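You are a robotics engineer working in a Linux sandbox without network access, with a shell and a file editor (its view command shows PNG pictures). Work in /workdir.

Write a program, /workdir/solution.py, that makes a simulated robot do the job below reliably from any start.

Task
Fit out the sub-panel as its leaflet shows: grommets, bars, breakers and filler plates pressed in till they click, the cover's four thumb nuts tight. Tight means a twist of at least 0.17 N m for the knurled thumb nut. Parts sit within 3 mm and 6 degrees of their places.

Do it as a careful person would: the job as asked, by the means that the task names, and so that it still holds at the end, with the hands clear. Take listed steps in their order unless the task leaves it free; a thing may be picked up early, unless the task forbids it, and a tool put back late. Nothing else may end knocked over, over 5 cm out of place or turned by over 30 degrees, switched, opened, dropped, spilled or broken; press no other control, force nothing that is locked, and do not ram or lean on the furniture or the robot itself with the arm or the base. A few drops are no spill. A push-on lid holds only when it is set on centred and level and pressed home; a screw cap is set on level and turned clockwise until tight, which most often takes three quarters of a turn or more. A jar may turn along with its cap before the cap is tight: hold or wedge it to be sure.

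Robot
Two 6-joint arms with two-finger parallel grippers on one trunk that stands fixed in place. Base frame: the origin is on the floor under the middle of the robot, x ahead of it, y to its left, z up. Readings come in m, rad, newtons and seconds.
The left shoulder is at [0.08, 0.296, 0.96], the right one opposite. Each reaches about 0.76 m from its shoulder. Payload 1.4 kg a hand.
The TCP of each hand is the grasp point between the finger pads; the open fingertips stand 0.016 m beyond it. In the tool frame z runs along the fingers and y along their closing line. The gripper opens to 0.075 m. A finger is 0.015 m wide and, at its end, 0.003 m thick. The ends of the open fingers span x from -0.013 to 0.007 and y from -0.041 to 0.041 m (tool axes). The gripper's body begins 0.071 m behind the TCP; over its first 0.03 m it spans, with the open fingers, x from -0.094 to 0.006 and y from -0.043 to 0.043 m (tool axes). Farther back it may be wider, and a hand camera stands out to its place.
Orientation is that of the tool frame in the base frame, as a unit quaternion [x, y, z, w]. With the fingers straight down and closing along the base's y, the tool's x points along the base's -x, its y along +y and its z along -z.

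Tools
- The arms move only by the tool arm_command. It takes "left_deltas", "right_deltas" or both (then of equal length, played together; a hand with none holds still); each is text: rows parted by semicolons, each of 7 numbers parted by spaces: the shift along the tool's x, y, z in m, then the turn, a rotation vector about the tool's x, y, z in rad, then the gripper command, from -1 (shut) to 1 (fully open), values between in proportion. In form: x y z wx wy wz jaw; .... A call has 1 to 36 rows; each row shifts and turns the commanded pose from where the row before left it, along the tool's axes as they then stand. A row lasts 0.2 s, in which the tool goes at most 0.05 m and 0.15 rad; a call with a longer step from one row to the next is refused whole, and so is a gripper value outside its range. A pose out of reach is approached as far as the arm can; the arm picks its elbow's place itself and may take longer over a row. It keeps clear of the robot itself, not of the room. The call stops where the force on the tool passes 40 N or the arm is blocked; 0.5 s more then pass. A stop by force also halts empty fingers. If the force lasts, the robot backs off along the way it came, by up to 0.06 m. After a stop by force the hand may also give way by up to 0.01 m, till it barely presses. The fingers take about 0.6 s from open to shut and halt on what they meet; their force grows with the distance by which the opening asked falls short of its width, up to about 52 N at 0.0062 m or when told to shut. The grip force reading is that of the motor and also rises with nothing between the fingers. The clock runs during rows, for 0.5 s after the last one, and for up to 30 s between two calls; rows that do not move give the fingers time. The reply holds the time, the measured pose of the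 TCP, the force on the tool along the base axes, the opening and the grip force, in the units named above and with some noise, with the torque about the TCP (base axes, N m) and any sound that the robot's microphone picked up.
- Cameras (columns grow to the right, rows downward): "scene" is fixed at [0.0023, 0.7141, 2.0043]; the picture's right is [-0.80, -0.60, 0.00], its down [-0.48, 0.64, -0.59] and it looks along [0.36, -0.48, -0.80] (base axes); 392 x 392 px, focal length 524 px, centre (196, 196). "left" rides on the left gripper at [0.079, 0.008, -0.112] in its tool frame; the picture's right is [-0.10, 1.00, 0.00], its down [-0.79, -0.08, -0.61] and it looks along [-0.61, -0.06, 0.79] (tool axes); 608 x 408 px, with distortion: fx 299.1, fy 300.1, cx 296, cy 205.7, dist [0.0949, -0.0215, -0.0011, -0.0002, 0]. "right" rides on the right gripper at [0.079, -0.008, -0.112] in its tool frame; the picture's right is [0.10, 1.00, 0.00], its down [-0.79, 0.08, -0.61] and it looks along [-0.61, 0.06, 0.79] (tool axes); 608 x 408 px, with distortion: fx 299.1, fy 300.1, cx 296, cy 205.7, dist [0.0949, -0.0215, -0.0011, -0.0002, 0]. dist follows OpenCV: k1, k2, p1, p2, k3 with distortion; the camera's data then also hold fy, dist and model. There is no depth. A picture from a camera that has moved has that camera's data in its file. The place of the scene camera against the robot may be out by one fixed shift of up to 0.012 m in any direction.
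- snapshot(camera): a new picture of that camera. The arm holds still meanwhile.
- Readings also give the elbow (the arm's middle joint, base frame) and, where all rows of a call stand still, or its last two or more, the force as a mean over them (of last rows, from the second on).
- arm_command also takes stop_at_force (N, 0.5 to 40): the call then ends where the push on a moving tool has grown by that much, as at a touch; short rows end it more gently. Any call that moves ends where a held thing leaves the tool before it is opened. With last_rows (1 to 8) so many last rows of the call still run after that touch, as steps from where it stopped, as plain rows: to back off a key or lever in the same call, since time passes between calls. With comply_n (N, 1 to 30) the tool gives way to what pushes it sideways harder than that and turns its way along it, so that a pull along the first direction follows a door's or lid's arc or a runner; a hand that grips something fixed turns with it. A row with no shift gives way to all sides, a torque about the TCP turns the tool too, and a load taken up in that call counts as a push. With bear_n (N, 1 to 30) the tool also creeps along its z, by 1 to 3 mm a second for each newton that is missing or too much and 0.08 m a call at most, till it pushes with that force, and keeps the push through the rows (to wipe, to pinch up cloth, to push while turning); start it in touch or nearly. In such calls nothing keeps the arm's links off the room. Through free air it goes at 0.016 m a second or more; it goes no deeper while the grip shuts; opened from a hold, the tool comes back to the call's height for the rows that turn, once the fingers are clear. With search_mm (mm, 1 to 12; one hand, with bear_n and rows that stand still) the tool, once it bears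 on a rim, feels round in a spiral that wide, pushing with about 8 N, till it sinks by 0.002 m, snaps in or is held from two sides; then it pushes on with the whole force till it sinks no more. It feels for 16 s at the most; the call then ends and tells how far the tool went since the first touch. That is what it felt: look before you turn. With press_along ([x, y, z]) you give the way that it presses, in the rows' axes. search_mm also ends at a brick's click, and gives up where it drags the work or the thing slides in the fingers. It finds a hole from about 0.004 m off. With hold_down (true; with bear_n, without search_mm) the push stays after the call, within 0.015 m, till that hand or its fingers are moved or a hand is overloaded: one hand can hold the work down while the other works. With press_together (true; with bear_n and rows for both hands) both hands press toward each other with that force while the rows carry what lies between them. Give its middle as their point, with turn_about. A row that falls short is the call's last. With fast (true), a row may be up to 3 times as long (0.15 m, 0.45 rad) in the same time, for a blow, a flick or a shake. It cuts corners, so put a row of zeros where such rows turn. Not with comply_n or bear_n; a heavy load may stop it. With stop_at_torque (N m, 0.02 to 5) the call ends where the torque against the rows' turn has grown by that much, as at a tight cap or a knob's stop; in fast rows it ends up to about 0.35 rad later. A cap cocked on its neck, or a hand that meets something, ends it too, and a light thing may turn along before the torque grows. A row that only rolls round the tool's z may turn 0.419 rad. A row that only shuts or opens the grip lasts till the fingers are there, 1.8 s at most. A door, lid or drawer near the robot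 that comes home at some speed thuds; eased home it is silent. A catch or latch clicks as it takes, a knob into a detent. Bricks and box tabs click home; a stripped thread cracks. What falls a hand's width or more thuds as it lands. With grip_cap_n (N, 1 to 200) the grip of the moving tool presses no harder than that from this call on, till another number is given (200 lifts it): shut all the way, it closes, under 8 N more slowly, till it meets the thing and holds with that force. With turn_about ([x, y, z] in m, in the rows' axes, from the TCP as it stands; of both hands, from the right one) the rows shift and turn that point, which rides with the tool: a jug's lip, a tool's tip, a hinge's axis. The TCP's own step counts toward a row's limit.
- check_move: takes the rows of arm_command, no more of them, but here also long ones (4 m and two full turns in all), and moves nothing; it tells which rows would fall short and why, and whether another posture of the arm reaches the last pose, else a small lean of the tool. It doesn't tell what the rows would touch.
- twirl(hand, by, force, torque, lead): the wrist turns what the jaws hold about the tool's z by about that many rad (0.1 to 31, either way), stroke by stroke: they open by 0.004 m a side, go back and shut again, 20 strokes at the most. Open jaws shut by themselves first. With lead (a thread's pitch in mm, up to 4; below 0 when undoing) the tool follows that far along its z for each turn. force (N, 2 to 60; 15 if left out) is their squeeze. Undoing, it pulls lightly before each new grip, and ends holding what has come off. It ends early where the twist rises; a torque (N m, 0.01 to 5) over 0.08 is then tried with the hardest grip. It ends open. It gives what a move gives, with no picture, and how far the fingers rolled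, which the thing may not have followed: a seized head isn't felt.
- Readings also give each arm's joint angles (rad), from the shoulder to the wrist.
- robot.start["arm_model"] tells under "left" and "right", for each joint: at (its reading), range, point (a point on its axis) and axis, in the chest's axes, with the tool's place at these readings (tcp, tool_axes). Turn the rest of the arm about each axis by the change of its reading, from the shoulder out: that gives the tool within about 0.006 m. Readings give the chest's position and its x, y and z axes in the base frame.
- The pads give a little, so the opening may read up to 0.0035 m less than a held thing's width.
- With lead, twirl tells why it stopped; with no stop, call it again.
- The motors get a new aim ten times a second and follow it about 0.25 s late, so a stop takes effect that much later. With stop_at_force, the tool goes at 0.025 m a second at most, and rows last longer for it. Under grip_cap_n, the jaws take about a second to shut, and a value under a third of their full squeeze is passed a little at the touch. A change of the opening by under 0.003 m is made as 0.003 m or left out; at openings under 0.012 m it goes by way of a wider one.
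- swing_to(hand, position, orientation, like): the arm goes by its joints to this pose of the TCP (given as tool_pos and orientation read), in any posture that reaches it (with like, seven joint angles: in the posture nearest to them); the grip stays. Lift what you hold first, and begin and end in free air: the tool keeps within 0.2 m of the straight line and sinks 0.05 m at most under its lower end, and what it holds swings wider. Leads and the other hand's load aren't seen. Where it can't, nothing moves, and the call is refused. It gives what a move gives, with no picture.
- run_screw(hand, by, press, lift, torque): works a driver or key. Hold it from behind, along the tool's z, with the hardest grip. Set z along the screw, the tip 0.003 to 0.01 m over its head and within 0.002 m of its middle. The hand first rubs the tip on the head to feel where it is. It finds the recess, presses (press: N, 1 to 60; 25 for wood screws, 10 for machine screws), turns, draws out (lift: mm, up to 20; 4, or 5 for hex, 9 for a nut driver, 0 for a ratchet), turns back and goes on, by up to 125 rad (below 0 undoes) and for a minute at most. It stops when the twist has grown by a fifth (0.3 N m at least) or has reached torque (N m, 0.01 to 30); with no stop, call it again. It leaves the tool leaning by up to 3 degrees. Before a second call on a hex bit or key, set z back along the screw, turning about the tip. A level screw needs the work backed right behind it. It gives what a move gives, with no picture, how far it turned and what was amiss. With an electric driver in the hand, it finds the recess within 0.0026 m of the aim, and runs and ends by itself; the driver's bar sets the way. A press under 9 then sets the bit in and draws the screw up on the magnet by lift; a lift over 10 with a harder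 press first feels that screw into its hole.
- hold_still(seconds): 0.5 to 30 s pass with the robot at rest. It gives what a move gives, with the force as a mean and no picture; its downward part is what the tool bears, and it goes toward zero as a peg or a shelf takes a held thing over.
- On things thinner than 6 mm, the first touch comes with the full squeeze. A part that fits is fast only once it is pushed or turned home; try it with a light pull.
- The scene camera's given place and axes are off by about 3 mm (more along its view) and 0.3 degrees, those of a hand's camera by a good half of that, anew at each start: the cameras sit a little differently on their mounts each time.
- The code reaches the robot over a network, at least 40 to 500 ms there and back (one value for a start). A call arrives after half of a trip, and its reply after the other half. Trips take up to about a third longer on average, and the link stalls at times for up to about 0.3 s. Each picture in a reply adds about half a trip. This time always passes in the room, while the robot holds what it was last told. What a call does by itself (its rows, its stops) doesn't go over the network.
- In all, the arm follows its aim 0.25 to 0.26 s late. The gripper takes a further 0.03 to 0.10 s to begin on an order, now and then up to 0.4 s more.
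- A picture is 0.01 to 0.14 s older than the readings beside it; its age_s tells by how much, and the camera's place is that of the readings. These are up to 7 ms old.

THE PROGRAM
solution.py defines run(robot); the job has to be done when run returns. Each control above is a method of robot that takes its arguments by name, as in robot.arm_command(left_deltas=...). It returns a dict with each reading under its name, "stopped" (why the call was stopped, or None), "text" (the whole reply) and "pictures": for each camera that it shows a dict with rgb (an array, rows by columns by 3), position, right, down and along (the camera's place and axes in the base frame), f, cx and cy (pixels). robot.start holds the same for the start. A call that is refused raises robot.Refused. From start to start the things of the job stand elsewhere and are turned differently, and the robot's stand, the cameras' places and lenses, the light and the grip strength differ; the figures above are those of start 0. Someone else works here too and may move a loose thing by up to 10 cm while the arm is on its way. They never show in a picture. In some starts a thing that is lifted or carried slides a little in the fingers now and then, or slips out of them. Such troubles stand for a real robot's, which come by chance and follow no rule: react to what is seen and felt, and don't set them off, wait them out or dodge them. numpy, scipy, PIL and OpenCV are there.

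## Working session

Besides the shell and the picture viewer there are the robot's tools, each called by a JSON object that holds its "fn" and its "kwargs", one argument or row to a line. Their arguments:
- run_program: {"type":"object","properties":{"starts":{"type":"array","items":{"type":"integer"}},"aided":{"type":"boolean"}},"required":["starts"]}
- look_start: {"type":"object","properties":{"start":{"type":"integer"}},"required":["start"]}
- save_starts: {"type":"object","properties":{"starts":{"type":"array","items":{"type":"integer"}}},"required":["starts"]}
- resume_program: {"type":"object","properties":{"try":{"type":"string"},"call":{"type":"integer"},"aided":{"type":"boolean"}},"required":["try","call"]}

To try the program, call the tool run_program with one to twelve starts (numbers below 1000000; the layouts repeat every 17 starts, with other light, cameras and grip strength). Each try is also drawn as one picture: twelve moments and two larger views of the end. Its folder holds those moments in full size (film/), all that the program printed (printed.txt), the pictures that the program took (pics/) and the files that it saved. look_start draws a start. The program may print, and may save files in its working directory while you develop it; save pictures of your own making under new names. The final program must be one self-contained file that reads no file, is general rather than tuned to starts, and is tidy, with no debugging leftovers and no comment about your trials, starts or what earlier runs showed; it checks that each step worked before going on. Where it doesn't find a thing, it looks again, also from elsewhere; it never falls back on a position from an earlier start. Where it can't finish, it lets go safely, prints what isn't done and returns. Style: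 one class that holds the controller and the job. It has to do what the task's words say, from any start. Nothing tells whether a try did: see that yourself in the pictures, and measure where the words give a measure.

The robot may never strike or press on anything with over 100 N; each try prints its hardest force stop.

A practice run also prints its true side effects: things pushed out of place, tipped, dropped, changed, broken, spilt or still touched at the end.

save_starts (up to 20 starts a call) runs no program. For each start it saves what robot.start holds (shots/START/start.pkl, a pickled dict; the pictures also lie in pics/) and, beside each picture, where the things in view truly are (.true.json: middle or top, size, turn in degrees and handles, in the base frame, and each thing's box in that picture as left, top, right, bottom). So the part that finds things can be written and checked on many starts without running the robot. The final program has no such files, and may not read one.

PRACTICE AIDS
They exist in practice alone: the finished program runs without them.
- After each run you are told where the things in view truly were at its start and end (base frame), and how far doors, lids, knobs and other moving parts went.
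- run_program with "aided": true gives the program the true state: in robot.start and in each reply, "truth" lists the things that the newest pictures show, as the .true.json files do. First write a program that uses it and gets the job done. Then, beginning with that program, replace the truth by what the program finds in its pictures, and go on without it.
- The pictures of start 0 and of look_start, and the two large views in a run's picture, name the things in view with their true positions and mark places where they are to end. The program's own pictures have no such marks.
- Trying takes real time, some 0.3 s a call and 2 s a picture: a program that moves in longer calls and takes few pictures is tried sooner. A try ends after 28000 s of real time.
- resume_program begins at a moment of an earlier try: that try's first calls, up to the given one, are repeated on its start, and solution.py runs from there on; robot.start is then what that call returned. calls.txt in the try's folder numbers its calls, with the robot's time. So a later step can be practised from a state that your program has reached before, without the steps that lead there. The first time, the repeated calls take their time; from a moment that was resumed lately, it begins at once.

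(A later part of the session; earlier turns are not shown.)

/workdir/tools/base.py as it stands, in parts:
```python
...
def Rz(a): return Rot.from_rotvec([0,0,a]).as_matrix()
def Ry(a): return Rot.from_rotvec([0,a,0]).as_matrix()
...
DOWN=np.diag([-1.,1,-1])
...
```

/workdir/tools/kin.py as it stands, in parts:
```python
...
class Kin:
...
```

View /workdir/v/a.png

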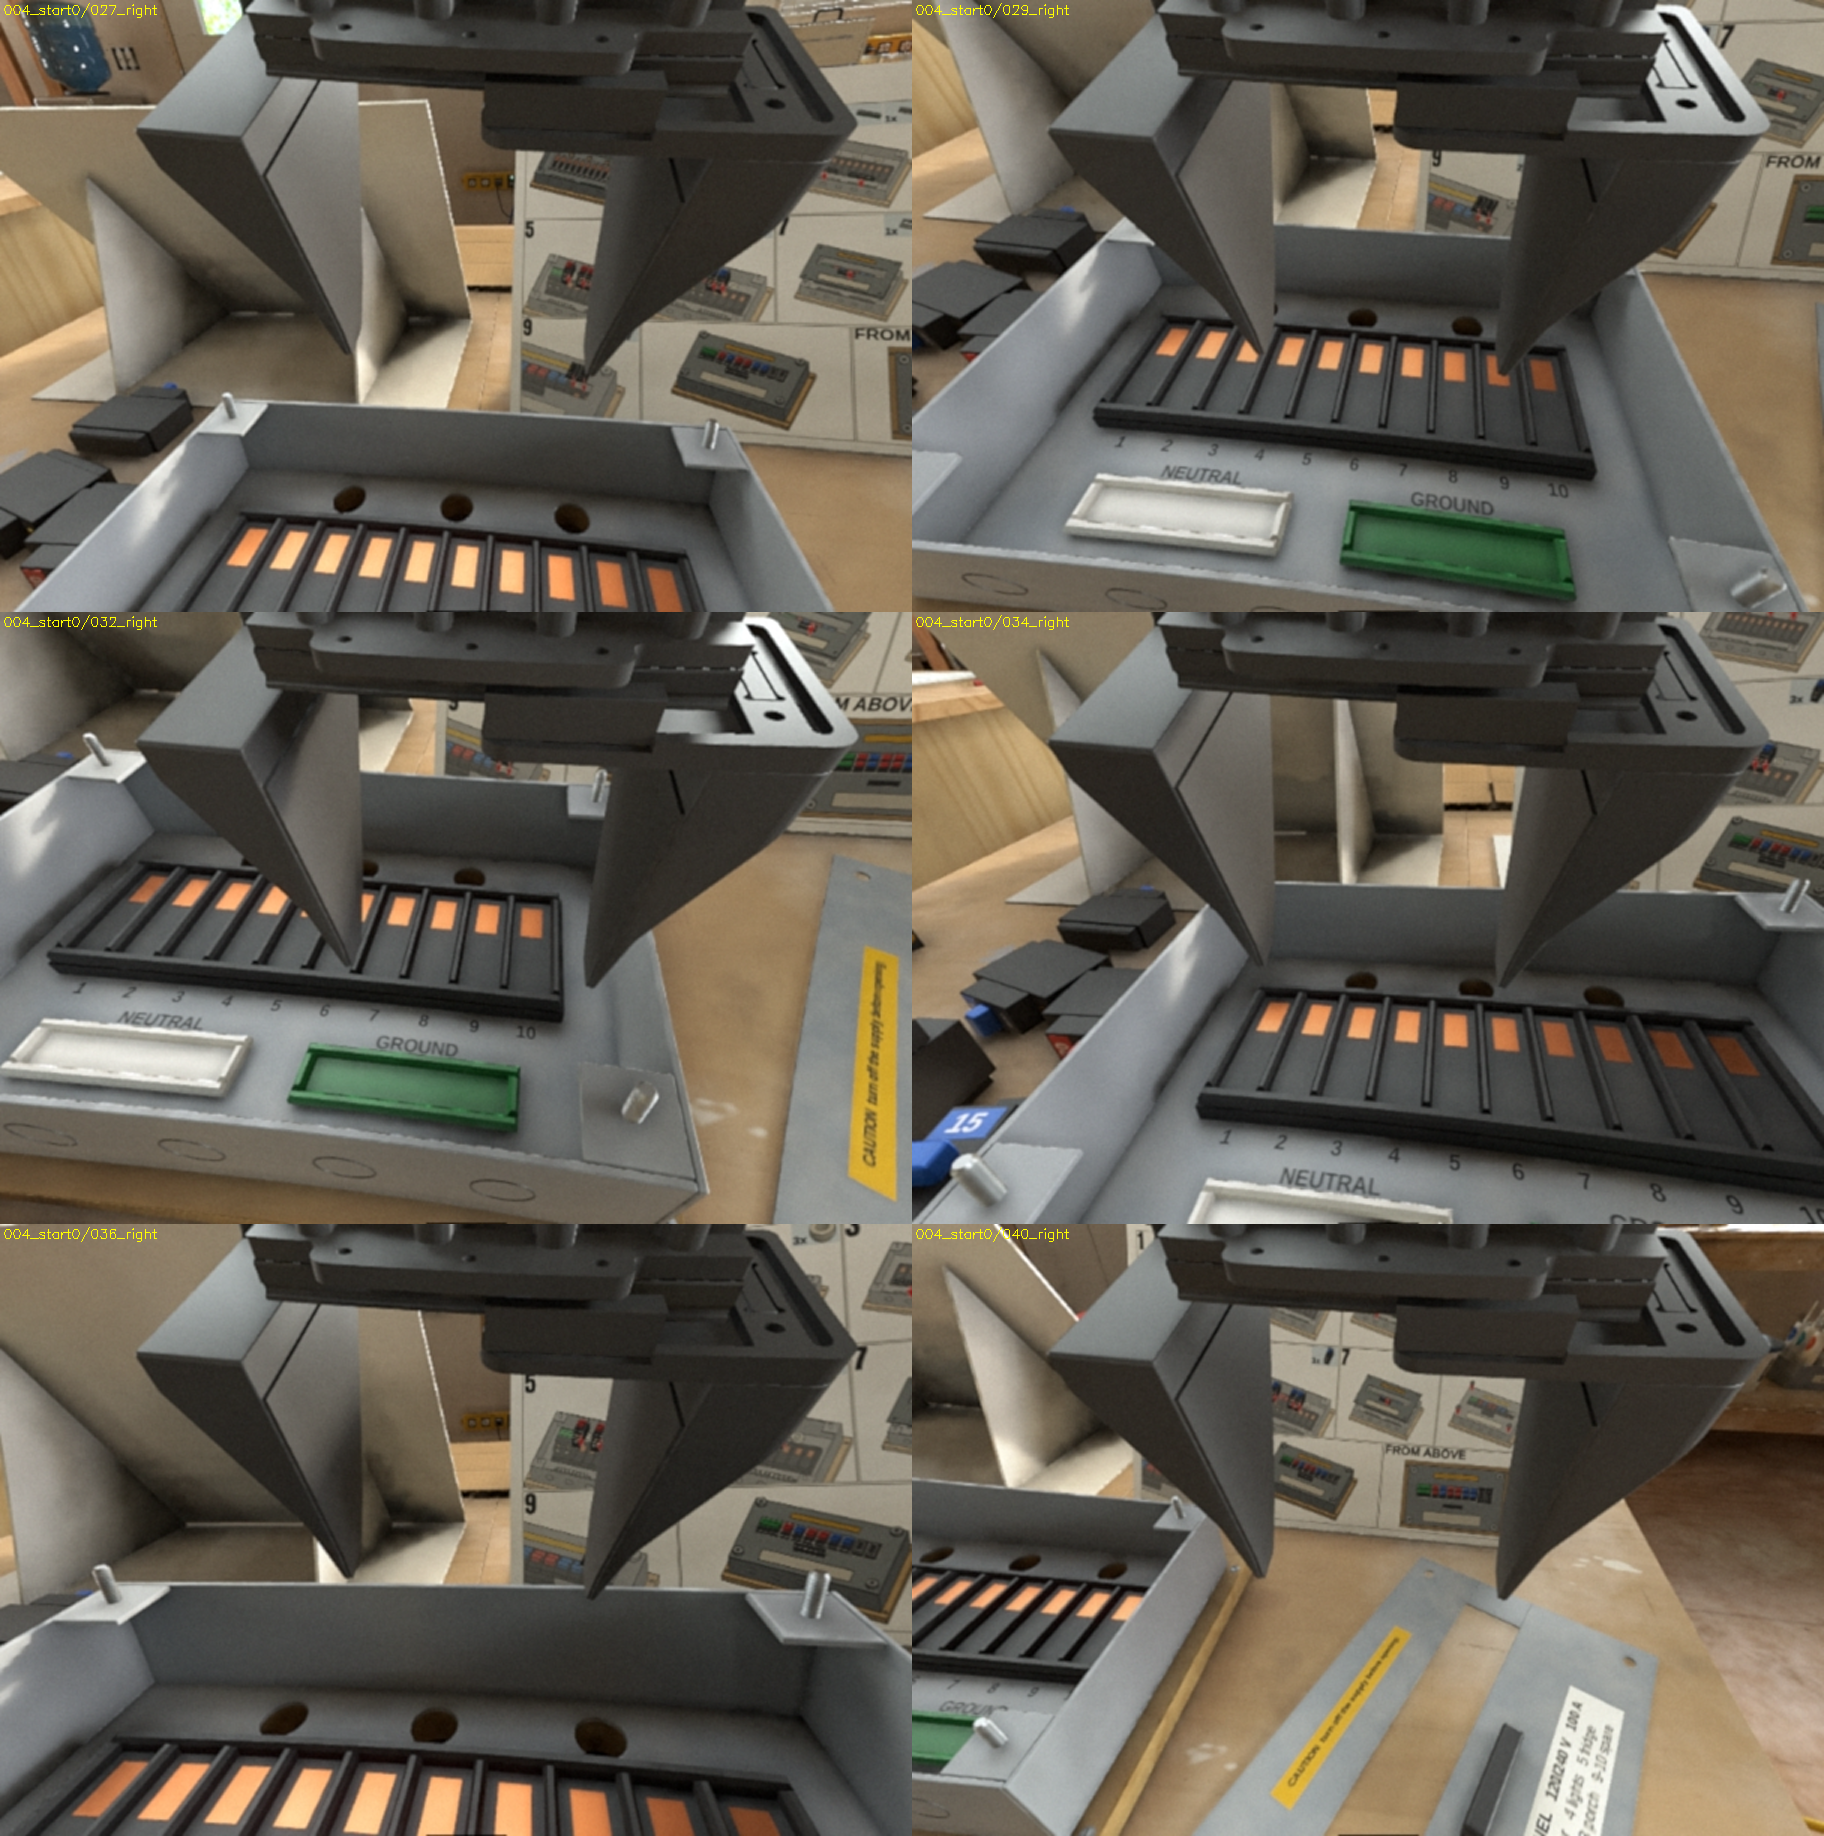

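View /workdir/v/b.png

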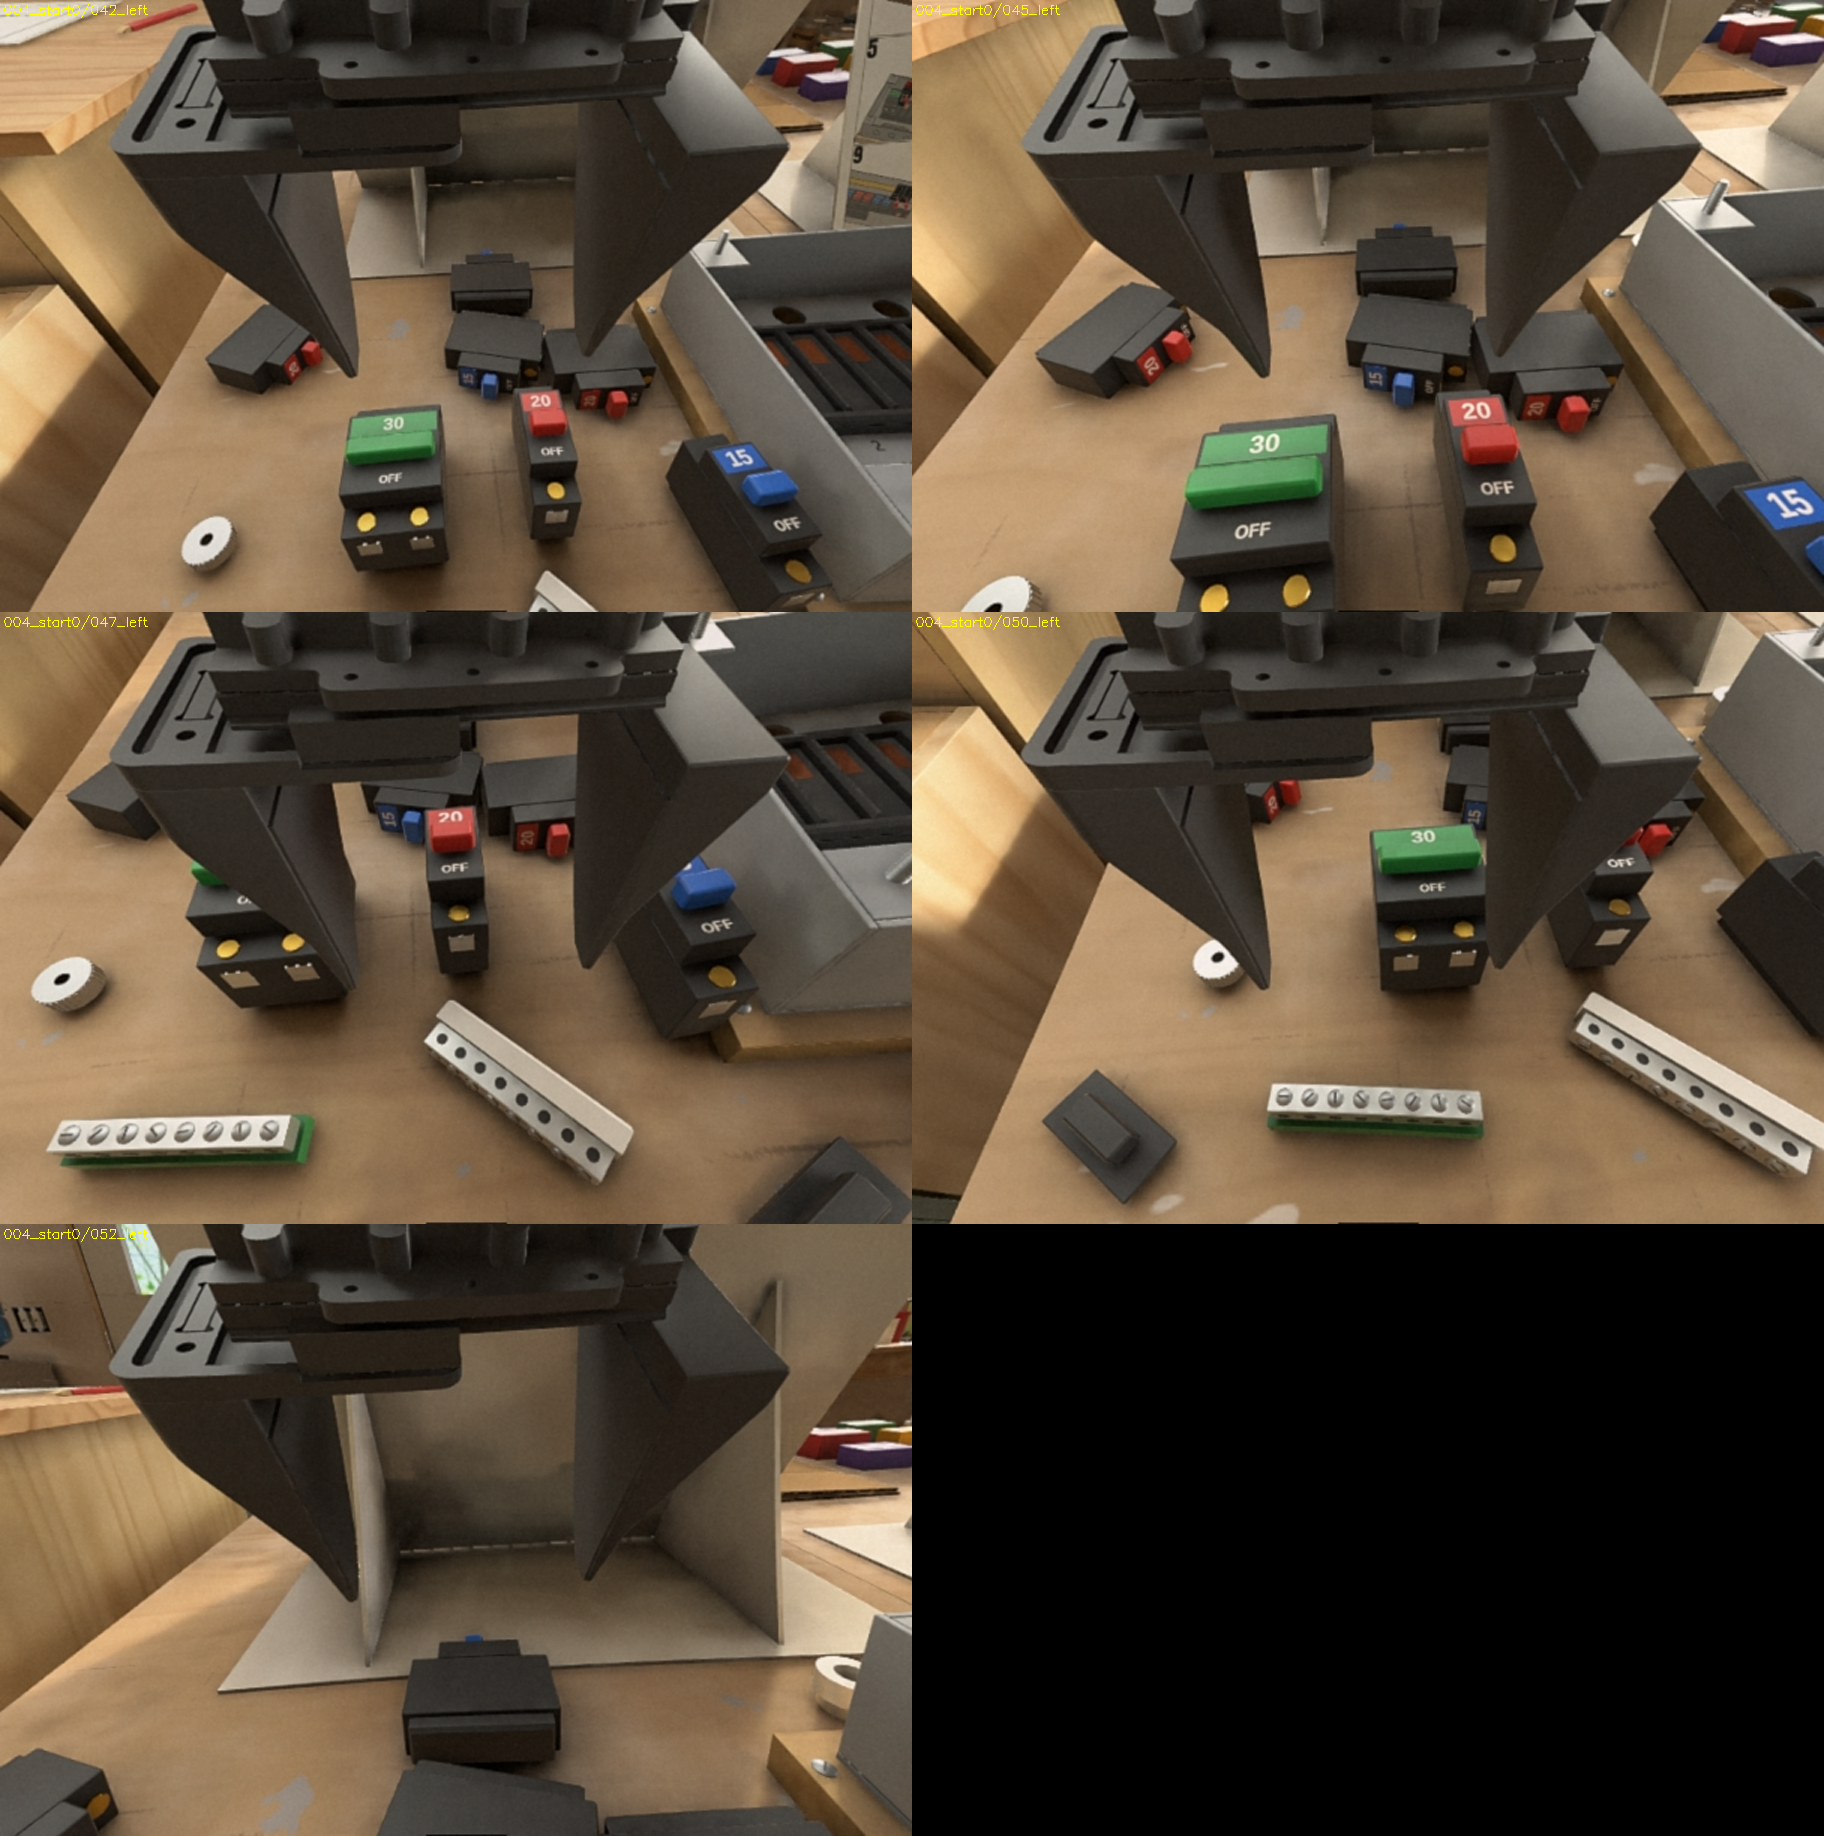

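```bash
cd /workdir; cat > /tmp/a.py <<'EOF'
import sys; sys.path.insert(0,'tools')
from base import *
import collections
ab={'cable grommet':'gr','fifteen amp breaker':'15','twenty amp breaker':'20','thirty amp breaker':'30','ground bar':'G','neutral bar':'N','knurled thumb nut':'nut','panel cover':'cov','filler plate':'fil'}
st=collections.Counter()
for i in range(17):
    T=json.load(open(f'shots/{i}/pics/000_scene.true.json'))['things']
    d=pickle.load(open(f'shots/{i}/start.pkl','rb'))
    print(i,'L',d['left_tool_pos'],'R',d['right_tool_pos'], 'f',d['pictures']['left']['f'],d['pictures']['right']['f'],d['pictures']['left']['rgb'].shape, d['left_width'])
    print('   ',' '.join('%s(%.2f,%.2f|%d%s)'%(ab[t['name']],t['centre'][0],t['centre'][1],t['yaw'],'L' if t['tilt'] else '') if ab[t['name']] not in('gr','nut') else '%s(%.2f,%.2f)'%(ab[t['name']],t['centre'][0],t['centre'][1]) for t in sorted(T,key=lambda t:ab[t['name']])))
    for t in T: st[(ab[t['name']],t['tilt'],tuple(t['foot_top_z']),tuple(t['size']))]+=1
for k,v in sorted(st.items()): print(k,v)
EOF
python3 /tmp/a.py
```

```text
0 L [0.3059, 0.2476, 1.001] R [0.2661, -0.0581, 1.0022] f 299.1 299.1 (408, 608, 3) 0.075
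    15(0.73,0.22|177L) 15(0.64,0.23|-16L) 15(0.50,0.12|-83) 20(0.62,0.15|1L) 20(0.66,0.40|66L) 20(0.54,0.21|-90) 30(0.53,0.29|-89) G(0.44,0.32|-96) N(0.45,0.19|-132L) cov(0.54,-0.44|-25) gr(0.72,0.04) gr(0.37,0.21) gr(0.39,-0.12) nut(0.43,-0.18) nut(0.41,0.03) nut(0.43,-0.02)
1 L [0.303, 0.2513, 1.0005] R [0.2638, -0.0724, 1.0013] f 299.1 299.1 (408, 608, 3) 0.075
    15(0.67,0.22|-64L) 15(0.53,0.23|28L) 15(0.56,0.14|119L) 20(0.70,0.14|-139L) 20(0.66,0.41|117L) 20(0.63,0.31|-89L) 30(0.45,0.19|-14L) G(0.42,0.31|-90L) N(0.42,0.40|175L) cov(0.54,-0.46|168) gr(0.44,0.07) gr(0.50,-0.28) gr(0.44,0.02) nut(0.41,-0.07) nut(0.39,-0.17) nut(0.35,-0.24)
2 L [0.3287, 0.2192, 1.0013] R [0.2691, -0.0403, 1.0019] f 299.1 299.1 (408, 608, 3) 0.075
    15(0.55,0.16|-90) 15(0.54,0.25|180L) 15(0.41,0.09|-55) 20(0.55,0.11|-85) 20(0.61,0.36|12L) 20(0.44,0.22|-13L) 30(0.31,0.25|-19L) G(0.39,0.20|89L) N(0.34,0.13|-93L) cov(0.44,-0.50|-1) gr(0.29,0.10) gr(0.31,0.00) gr(0.32,-0.12) nut(0.31,-0.31) nut(0.32,-0.07) nut(0.59,-0.33)
3 L [0.248, 0.1108, 1.0226] R [0.2572, -0.0944, 1.025] f 299.1 299.1 (408, 608, 3) 0.0751
    15(0.55,0.11|-136L) 15(0.36,0.22|123L) 15(0.43,0.11|-12L) 20(0.61,-0.04|-175) 20(0.59,0.23|14L) 20(0.48,0.32|90L) 30(0.46,0.24|49L) G(0.40,0.30|92L) N(0.31,0.31|-71L) cov(0.53,-0.56|-89) gr(0.26,-0.15) gr(0.31,-0.41) gr(0.32,-0.25) nut(0.32,-0.11) nut(0.37,-0.53) nut(0.32,-0.48)
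4 L [0.2729, 0.193, 1.0335] R [0.2716, -0.0247, 1.0019] f 299.1 299.1 (408, 608, 3) 0.075
    15(0.63,0.28|-112L) 15(0.59,0.45|-93L) 15(0.53,0.20|-83L) 20(0.61,0.18|-105) 20(0.60,0.37|-101) 20(0.49,0.26|-90) 30(0.48,0.47|-86L) G(0.32,0.43|50L) N(0.43,0.19|52L) cov(0.49,-0.38|-172) gr(0.47,0.36) gr(0.38,-0.19) gr(0.32,0.03) nut(0.37,-0.14) nut(0.33,-0.05) nut(0.32,-0.14)
5 L [0.2791, 0.4371, 1.0003] R [0.295, -0.1539, 1.0014] f 299.1 299.1 (408, 608, 3) 0.075
    15(0.66,0.32|136L) 15(0.42,0.16|-116L) 15(0.51,0.10|89L) 20(0.65,0.23|61L) 20(0.38,0.34|119L) 20(0.56,0.17|-135L) 30(0.50,0.27|66L) G(0.59,0.31|-99L) N(0.35,0.21|171L) cov(0.48,-0.50|-178) gr(0.39,-0.19) gr(0.30,0.29) gr(0.34,-0.26) nut(0.35,-0.09) nut(0.31,-0.02) nut(0.47,-0.32)
6 L [0.3106, 0.2447, 1.0011] R [0.2661, -0.0525, 1.0011] f 299.1 299.1 (408, 608, 3) 0.0751
    15(0.48,0.26|-95) 15(0.53,0.34|-112L) 15(0.24,0.01|56L) 20(0.51,0.19|-121) 20(0.53,0.44|-160L) 20(0.28,0.19|32L) 30(0.41,0.35|82L) G(0.42,0.47|134L) N(0.32,0.34|103L) cov(0.37,-0.36|13) gr(0.32,0.49) gr(0.29,-0.17) gr(0.20,0.08) nut(0.29,-0.04) nut(0.20,-0.05) nut(0.26,0.10)
7 L [0.3491, 0.237, 1.0015] R [0.2743, -0.0138, 1.0024] f 299.1 299.1 (408, 608, 3) 0.0749
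    15(0.63,0.21|108L) 15(0.40,0.40|107L) 15(0.47,0.14|-100) 20(0.63,0.14|103L) 20(0.67,0.05|168) 20(0.52,0.22|1L) 30(0.61,0.38|177L) G(0.43,0.25|180L) N(0.38,0.17|-77) cov(0.47,-0.46|128) gr(0.34,0.26) gr(0.34,-0.06) gr(0.32,0.04) nut(0.38,0.08) nut(0.38,0.00) nut(0.35,-0.14)
8 L [0.2967, 0.1544, 1.0013] R [0.27, -0.0481, 1.0009] f 299.1 299.1 (408, 608, 3) 0.075
    15(0.60,0.23|-102L) 15(0.57,0.35|169L) 15(0.48,0.18|-84) 20(0.45,0.38|87L) 20(0.42,0.46|63) 20(0.31,0.43|-12L) 30(0.45,0.27|-38L) G(0.60,0.47|138L) N(0.34,0.22|-76) cov(0.42,-0.41|172) gr(0.39,0.19) gr(0.27,0.12) gr(0.35,-0.23) nut(0.29,0.06) nut(0.32,-0.10) nut(0.29,-0.03)
9 L [0.3173, 0.2341, 1.0298] R [0.2647, -0.0681, 1.0015] f 299.1 299.1 (408, 608, 3) 0.075
    15(0.65,0.31|-165L) 15(0.60,0.46|-46L) 15(0.51,0.21|-75) 20(0.65,0.20|-111L) 20(0.35,0.47|-110L) 20(0.52,0.40|2) 30(0.44,0.34|-14L) G(0.45,0.47|-89L) N(0.35,0.17|-96L) cov(0.50,-0.38|179) gr(0.43,0.20) gr(0.54,0.26) nut(0.41,0.26) nut(0.38,0.02) nut(0.30,-0.20) nut(0.35,0.08)
10 L [0.2906, 0.2663, 1.0013] R [0.2691, -0.0405, 1.0017] f 299.1 299.1 (408, 608, 3) 0.075
    15(0.43,0.48|-67L) 15(0.39,0.19|-170) 15(0.48,0.19|163L) 20(0.29,0.36|90L) 20(0.60,0.39|-152L) 20(0.39,0.27|104L) 30(0.41,0.38|171L) G(0.35,0.35|-90) N(0.32,0.47|-55L) cov(0.44,-0.43|-10) gr(0.33,-0.21) gr(0.33,0.14) gr(0.39,-0.23) nut(0.29,0.25) nut(0.29,-0.01) nut(0.32,0.07)
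11 L [0.2317, 0.3199, 1.0002] R [0.399, -0.2977, 0.8846] f 299.1 299.1 (408, 608, 3) 0.075
    15(0.58,0.30|-107) 15(0.62,0.40|177) 15(0.45,0.24|18L) 20(0.58,0.23|-95) 20(0.55,0.43|-90) 20(0.46,0.38|-76L) 30(0.39,0.51|-37L) G(0.31,0.34|138L) N(0.56,0.52|-7L) cov(0.42,-0.33|2) gr(0.46,0.30) gr(0.33,-0.03) gr(0.30,0.04) nut(0.28,-0.10) nut(0.37,-0.17) nut(0.32,0.09)
12 L [0.2977, 0.1508, 1.0017] R [0.2576, -0.0926, 1.0009] f 299.1 299.1 (408, 608, 3) 0.0751
    15(0.54,0.14|56L) 15(0.30,0.16|0L) 15(0.44,0.22|-88L) 20(0.60,0.06|-134) 20(0.57,0.29|177L) 20(0.40,0.12|35L) 30(0.45,0.36|161L) G(0.30,0.34|-153L) N(0.30,0.09|165L) cov(0.40,-0.50|73) gr(0.33,-0.03) gr(0.34,-0.26) gr(0.27,-0.02) nut(0.31,-0.08) nut(0.30,-0.20) nut(0.33,-0.14)
13 L [0.2857, 0.175, 1.001] R [0.2711, -0.0257, 1.0025] f 299.1 299.1 (408, 608, 3) 0.075
    15(0.56,0.40|-151L) 15(0.51,0.26|-163L) 15(0.38,0.16|-100) 20(0.60,0.15|-91L) 20(0.62,0.33|-134L) 20(0.30,0.06|15L) 30(0.46,0.40|-145L) G(0.28,0.18|-123L) N(0.40,0.21|-178L) cov(0.42,-0.43|90) gr(0.28,0.36) gr(0.26,-0.07) gr(0.33,-0.04) nut(0.32,-0.13) nut(0.28,-0.20) nut(0.26,-0.14)
14 L [0.25, 0.1085, 1.0292] R [0.3119, -0.1222, 1.0018] f 299.1 299.1 (408, 608, 3) 0.0751
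    15(0.20,0.27|153L) 15(0.47,0.23|103L) 15(0.43,0.30|134L) 20(0.45,0.07|82) 20(0.35,0.37|78L) 20(0.33,0.17|100L) 30(0.48,0.15|-89L) G(0.26,0.28|-97) N(0.23,0.08|173L) cov(0.33,-0.52|-162) gr(0.41,0.16) gr(0.33,0.07) gr(0.31,-0.33) nut(0.23,-0.25) nut(0.19,-0.14) nut(0.24,-0.14)
15 L [0.2591, 0.2952, 1.0227] R [0.3965, -0.3028, 0.8844] f 299.1 299.1 (408, 608, 3) 0.075
    15(0.53,0.36|142L) 15(0.55,0.51|39L) 15(0.38,0.24|40L) 20(0.51,0.26|-99) 20(0.50,0.43|-90) 20(0.23,0.48|30L) 30(0.42,0.37|-98) G(0.41,0.49|-92L) N(0.30,0.28|-90) cov(0.38,-0.39|-7) gr(0.25,0.05) gr(0.23,0.23) gr(0.57,0.17) nut(0.29,0.19) nut(0.27,-0.06) nut(0.31,0.40)
16 L [0.3188, 0.4157, 1.0019] R [0.3972, -0.3007, 0.8842] f 299.1 299.1 (408, 608, 3) 0.075
    15(0.55,0.30|-89L) 15(0.32,0.51|49L) 15(0.26,0.36|117L) 20(0.55,0.21|-118) 20(0.45,0.28|-174L) 20(0.33,0.26|41L) 30(0.44,0.50|-86L) G(0.40,0.39|71L) N(0.23,0.26|71L) cov(0.40,-0.32|-2) fil(0.26,0.41|-75) fil(0.53,0.40|-33) gr(0.29,0.09) gr(0.26,-0.08) gr(0.29,0.02) nut(0.24,0.14)
('15', 0, (0.74, 0.815), (0.025, 0.074, 0.075)) 11
('15', 90, (0.74, 0.765), (0.025, 0.074, 0.075)) 40
('20', 0, (0.74, 0.815), (0.025, 0.074, 0.075)) 17
('20', 90, (0.74, 0.765), (0.025, 0.074, 0.075)) 34
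('30', 0, (0.74, 0.815), (0.051, 0.074, 0.075)) 2
('30', 90, (0.74, 0.791), (0.051, 0.074, 0.075)) 15
('G', 0, (0.74, 0.763), (0.09, 0.016, 0.023)) 3
('G', 90, (0.74, 0.756), (0.09, 0.016, 0.023)) 14
('N', 0, (0.74, 0.763), (0.09, 0.016, 0.023)) 3
('N', 90, (0.74, 0.756), (0.09, 0.016, 0.023)) 13
('N', 93, (0.739, 0.757), (0.09, 0.016, 0.023)) 1
('cov', 0, (0.74, 0.762), (0.33, 0.21, 0.022)) 17
('fil', 0, (0.74, 0.759), (0.025, 0.054, 0.019)) 2
('gr', 0, (0.74, 0.761), (0.027, 0.027, 0.021)) 50
('nut', 0, (0.74, 0.755), (0.024, 0.024, 0.015)) 50
```

```bash
cd /workdir; cat > tools/base2.py <<'EOF'
class Y:
    def __init__(s, robot):
        s.r=robot; s.last=robot.start; s.log=[]; s.moves=[]
        s.kin={h:Kin(robot.start,h) for h in('left','right')}
        s.c={h:s.pose(h) for h in('left','right')}
        s.jaw={'left':1,'right':1}
    def pose(s,h):
        return np.array(s.last[h+'_tool_pos']), Rot.from_quat(s.last[h+'_orientation']).as_matrix()
    def q(s,h): return np.array(s.last[h+'_joint angles'])[[0,1,3,4,5,6]]
    def go(s,goals,step=0.04,ang=0.13,quiet=False,**k):
        n=1
        for h,(p,R,j) in goals.items():
            p0,R0=s.c[h]; n=int(max(n,np.ceil(np.linalg.norm(np.array(p)-p0)/step),np.ceil(Rot.from_matrix(R0.T@R).magnitude()/ang)))
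        a={}
        for h,(p,R,j) in goals.items():
            p=np.array(p,float);p0,R0=s.c[h];rv=Rot.from_matrix(R0.T@R).as_rotvec();out=[];Rc=R0
            for i in range(n):
                out.append(list(Rc.T@(p-p0)/n)+list(rv/n)+[j]); Rc=Rc@Rot.from_rotvec(rv/n).as_matrix()
            a[h+'_deltas']=';'.join(' '.join('%.6f'%v for v in r) for r in out)
            s.c[h]=(p,R)
        r=s.last=s.r.arm_command(**a,**k)
        for h,(p,R,j) in goals.items():
            pp,RR=s.pose(h)
            if not quiet: print('go',h,np.round(p,4),'err',np.round((pp-p)*1000,1),np.round(np.degrees(Rot.from_matrix(RR@R.T).as_rotvec()),2),r['stopped'], r[h+'_force'], s.q(h))
            s.moves.append((h,np.array(p),R,{k:v for k,v in r.items() if k not in('pictures','truth')}))
            if r['stopped']: s.c[h]=s.pose(h)
        return r
    def snap(s,c):
        r=s.r.snapshot(camera=c); r=dict(r); r['cam']=c; r['last']={k:v for k,v in s.last.items() if k not in('pictures','truth')}; s.log.append(r); return r
    def save(s):
        pickle.dump((s.r.start,s.log,s.moves),open('log.pkl','wb'))
def polar(h,az,r,z,tilt,roll=0):
    sg=1 if h=='left' else -1
    a=np.radians(az)*sg
    return np.array([0.06+r*np.cos(a),0.3*sg+r*np.sin(a),z]), Rz(a)@Ry(-np.radians(tilt))@DOWN@Rz(np.radians(roll))
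EOF
cat tools/base.py tools/kin.py tools/base2.py > solution.py; cat >> solution.py <<'EOF'
def run(robot):
    x=Y(robot)
    if x.pose('right')[0][2]<0.95:
        x.go({'right':(*polar('right',0,0.3,1.0,0),1)})
    for az,r,z,t in [(0,0.16,1.0,0),(0,0.30,1.02,10),(5,0.36,1.04,25),(-20,0.34,1.04,25),(-22,0.2,1.0,3)]:
        x.go({h:(*polar(h,az,r,z,t),-1) for h in('left','right')})
        x.snap('left'); x.snap('right')
    x.go({'left':(*polar('left',10,0.25,1.0,5),-1),'right':(*polar('right',-42,0.36,1.02,18),-1)}); x.snap('right')
    x.go({'right':(*polar('right',0,0.42,1.04,48),-1)}); x.snap('right')
    x.snap('scene')
    x.save()
EOF
```

```text
(no output)
```

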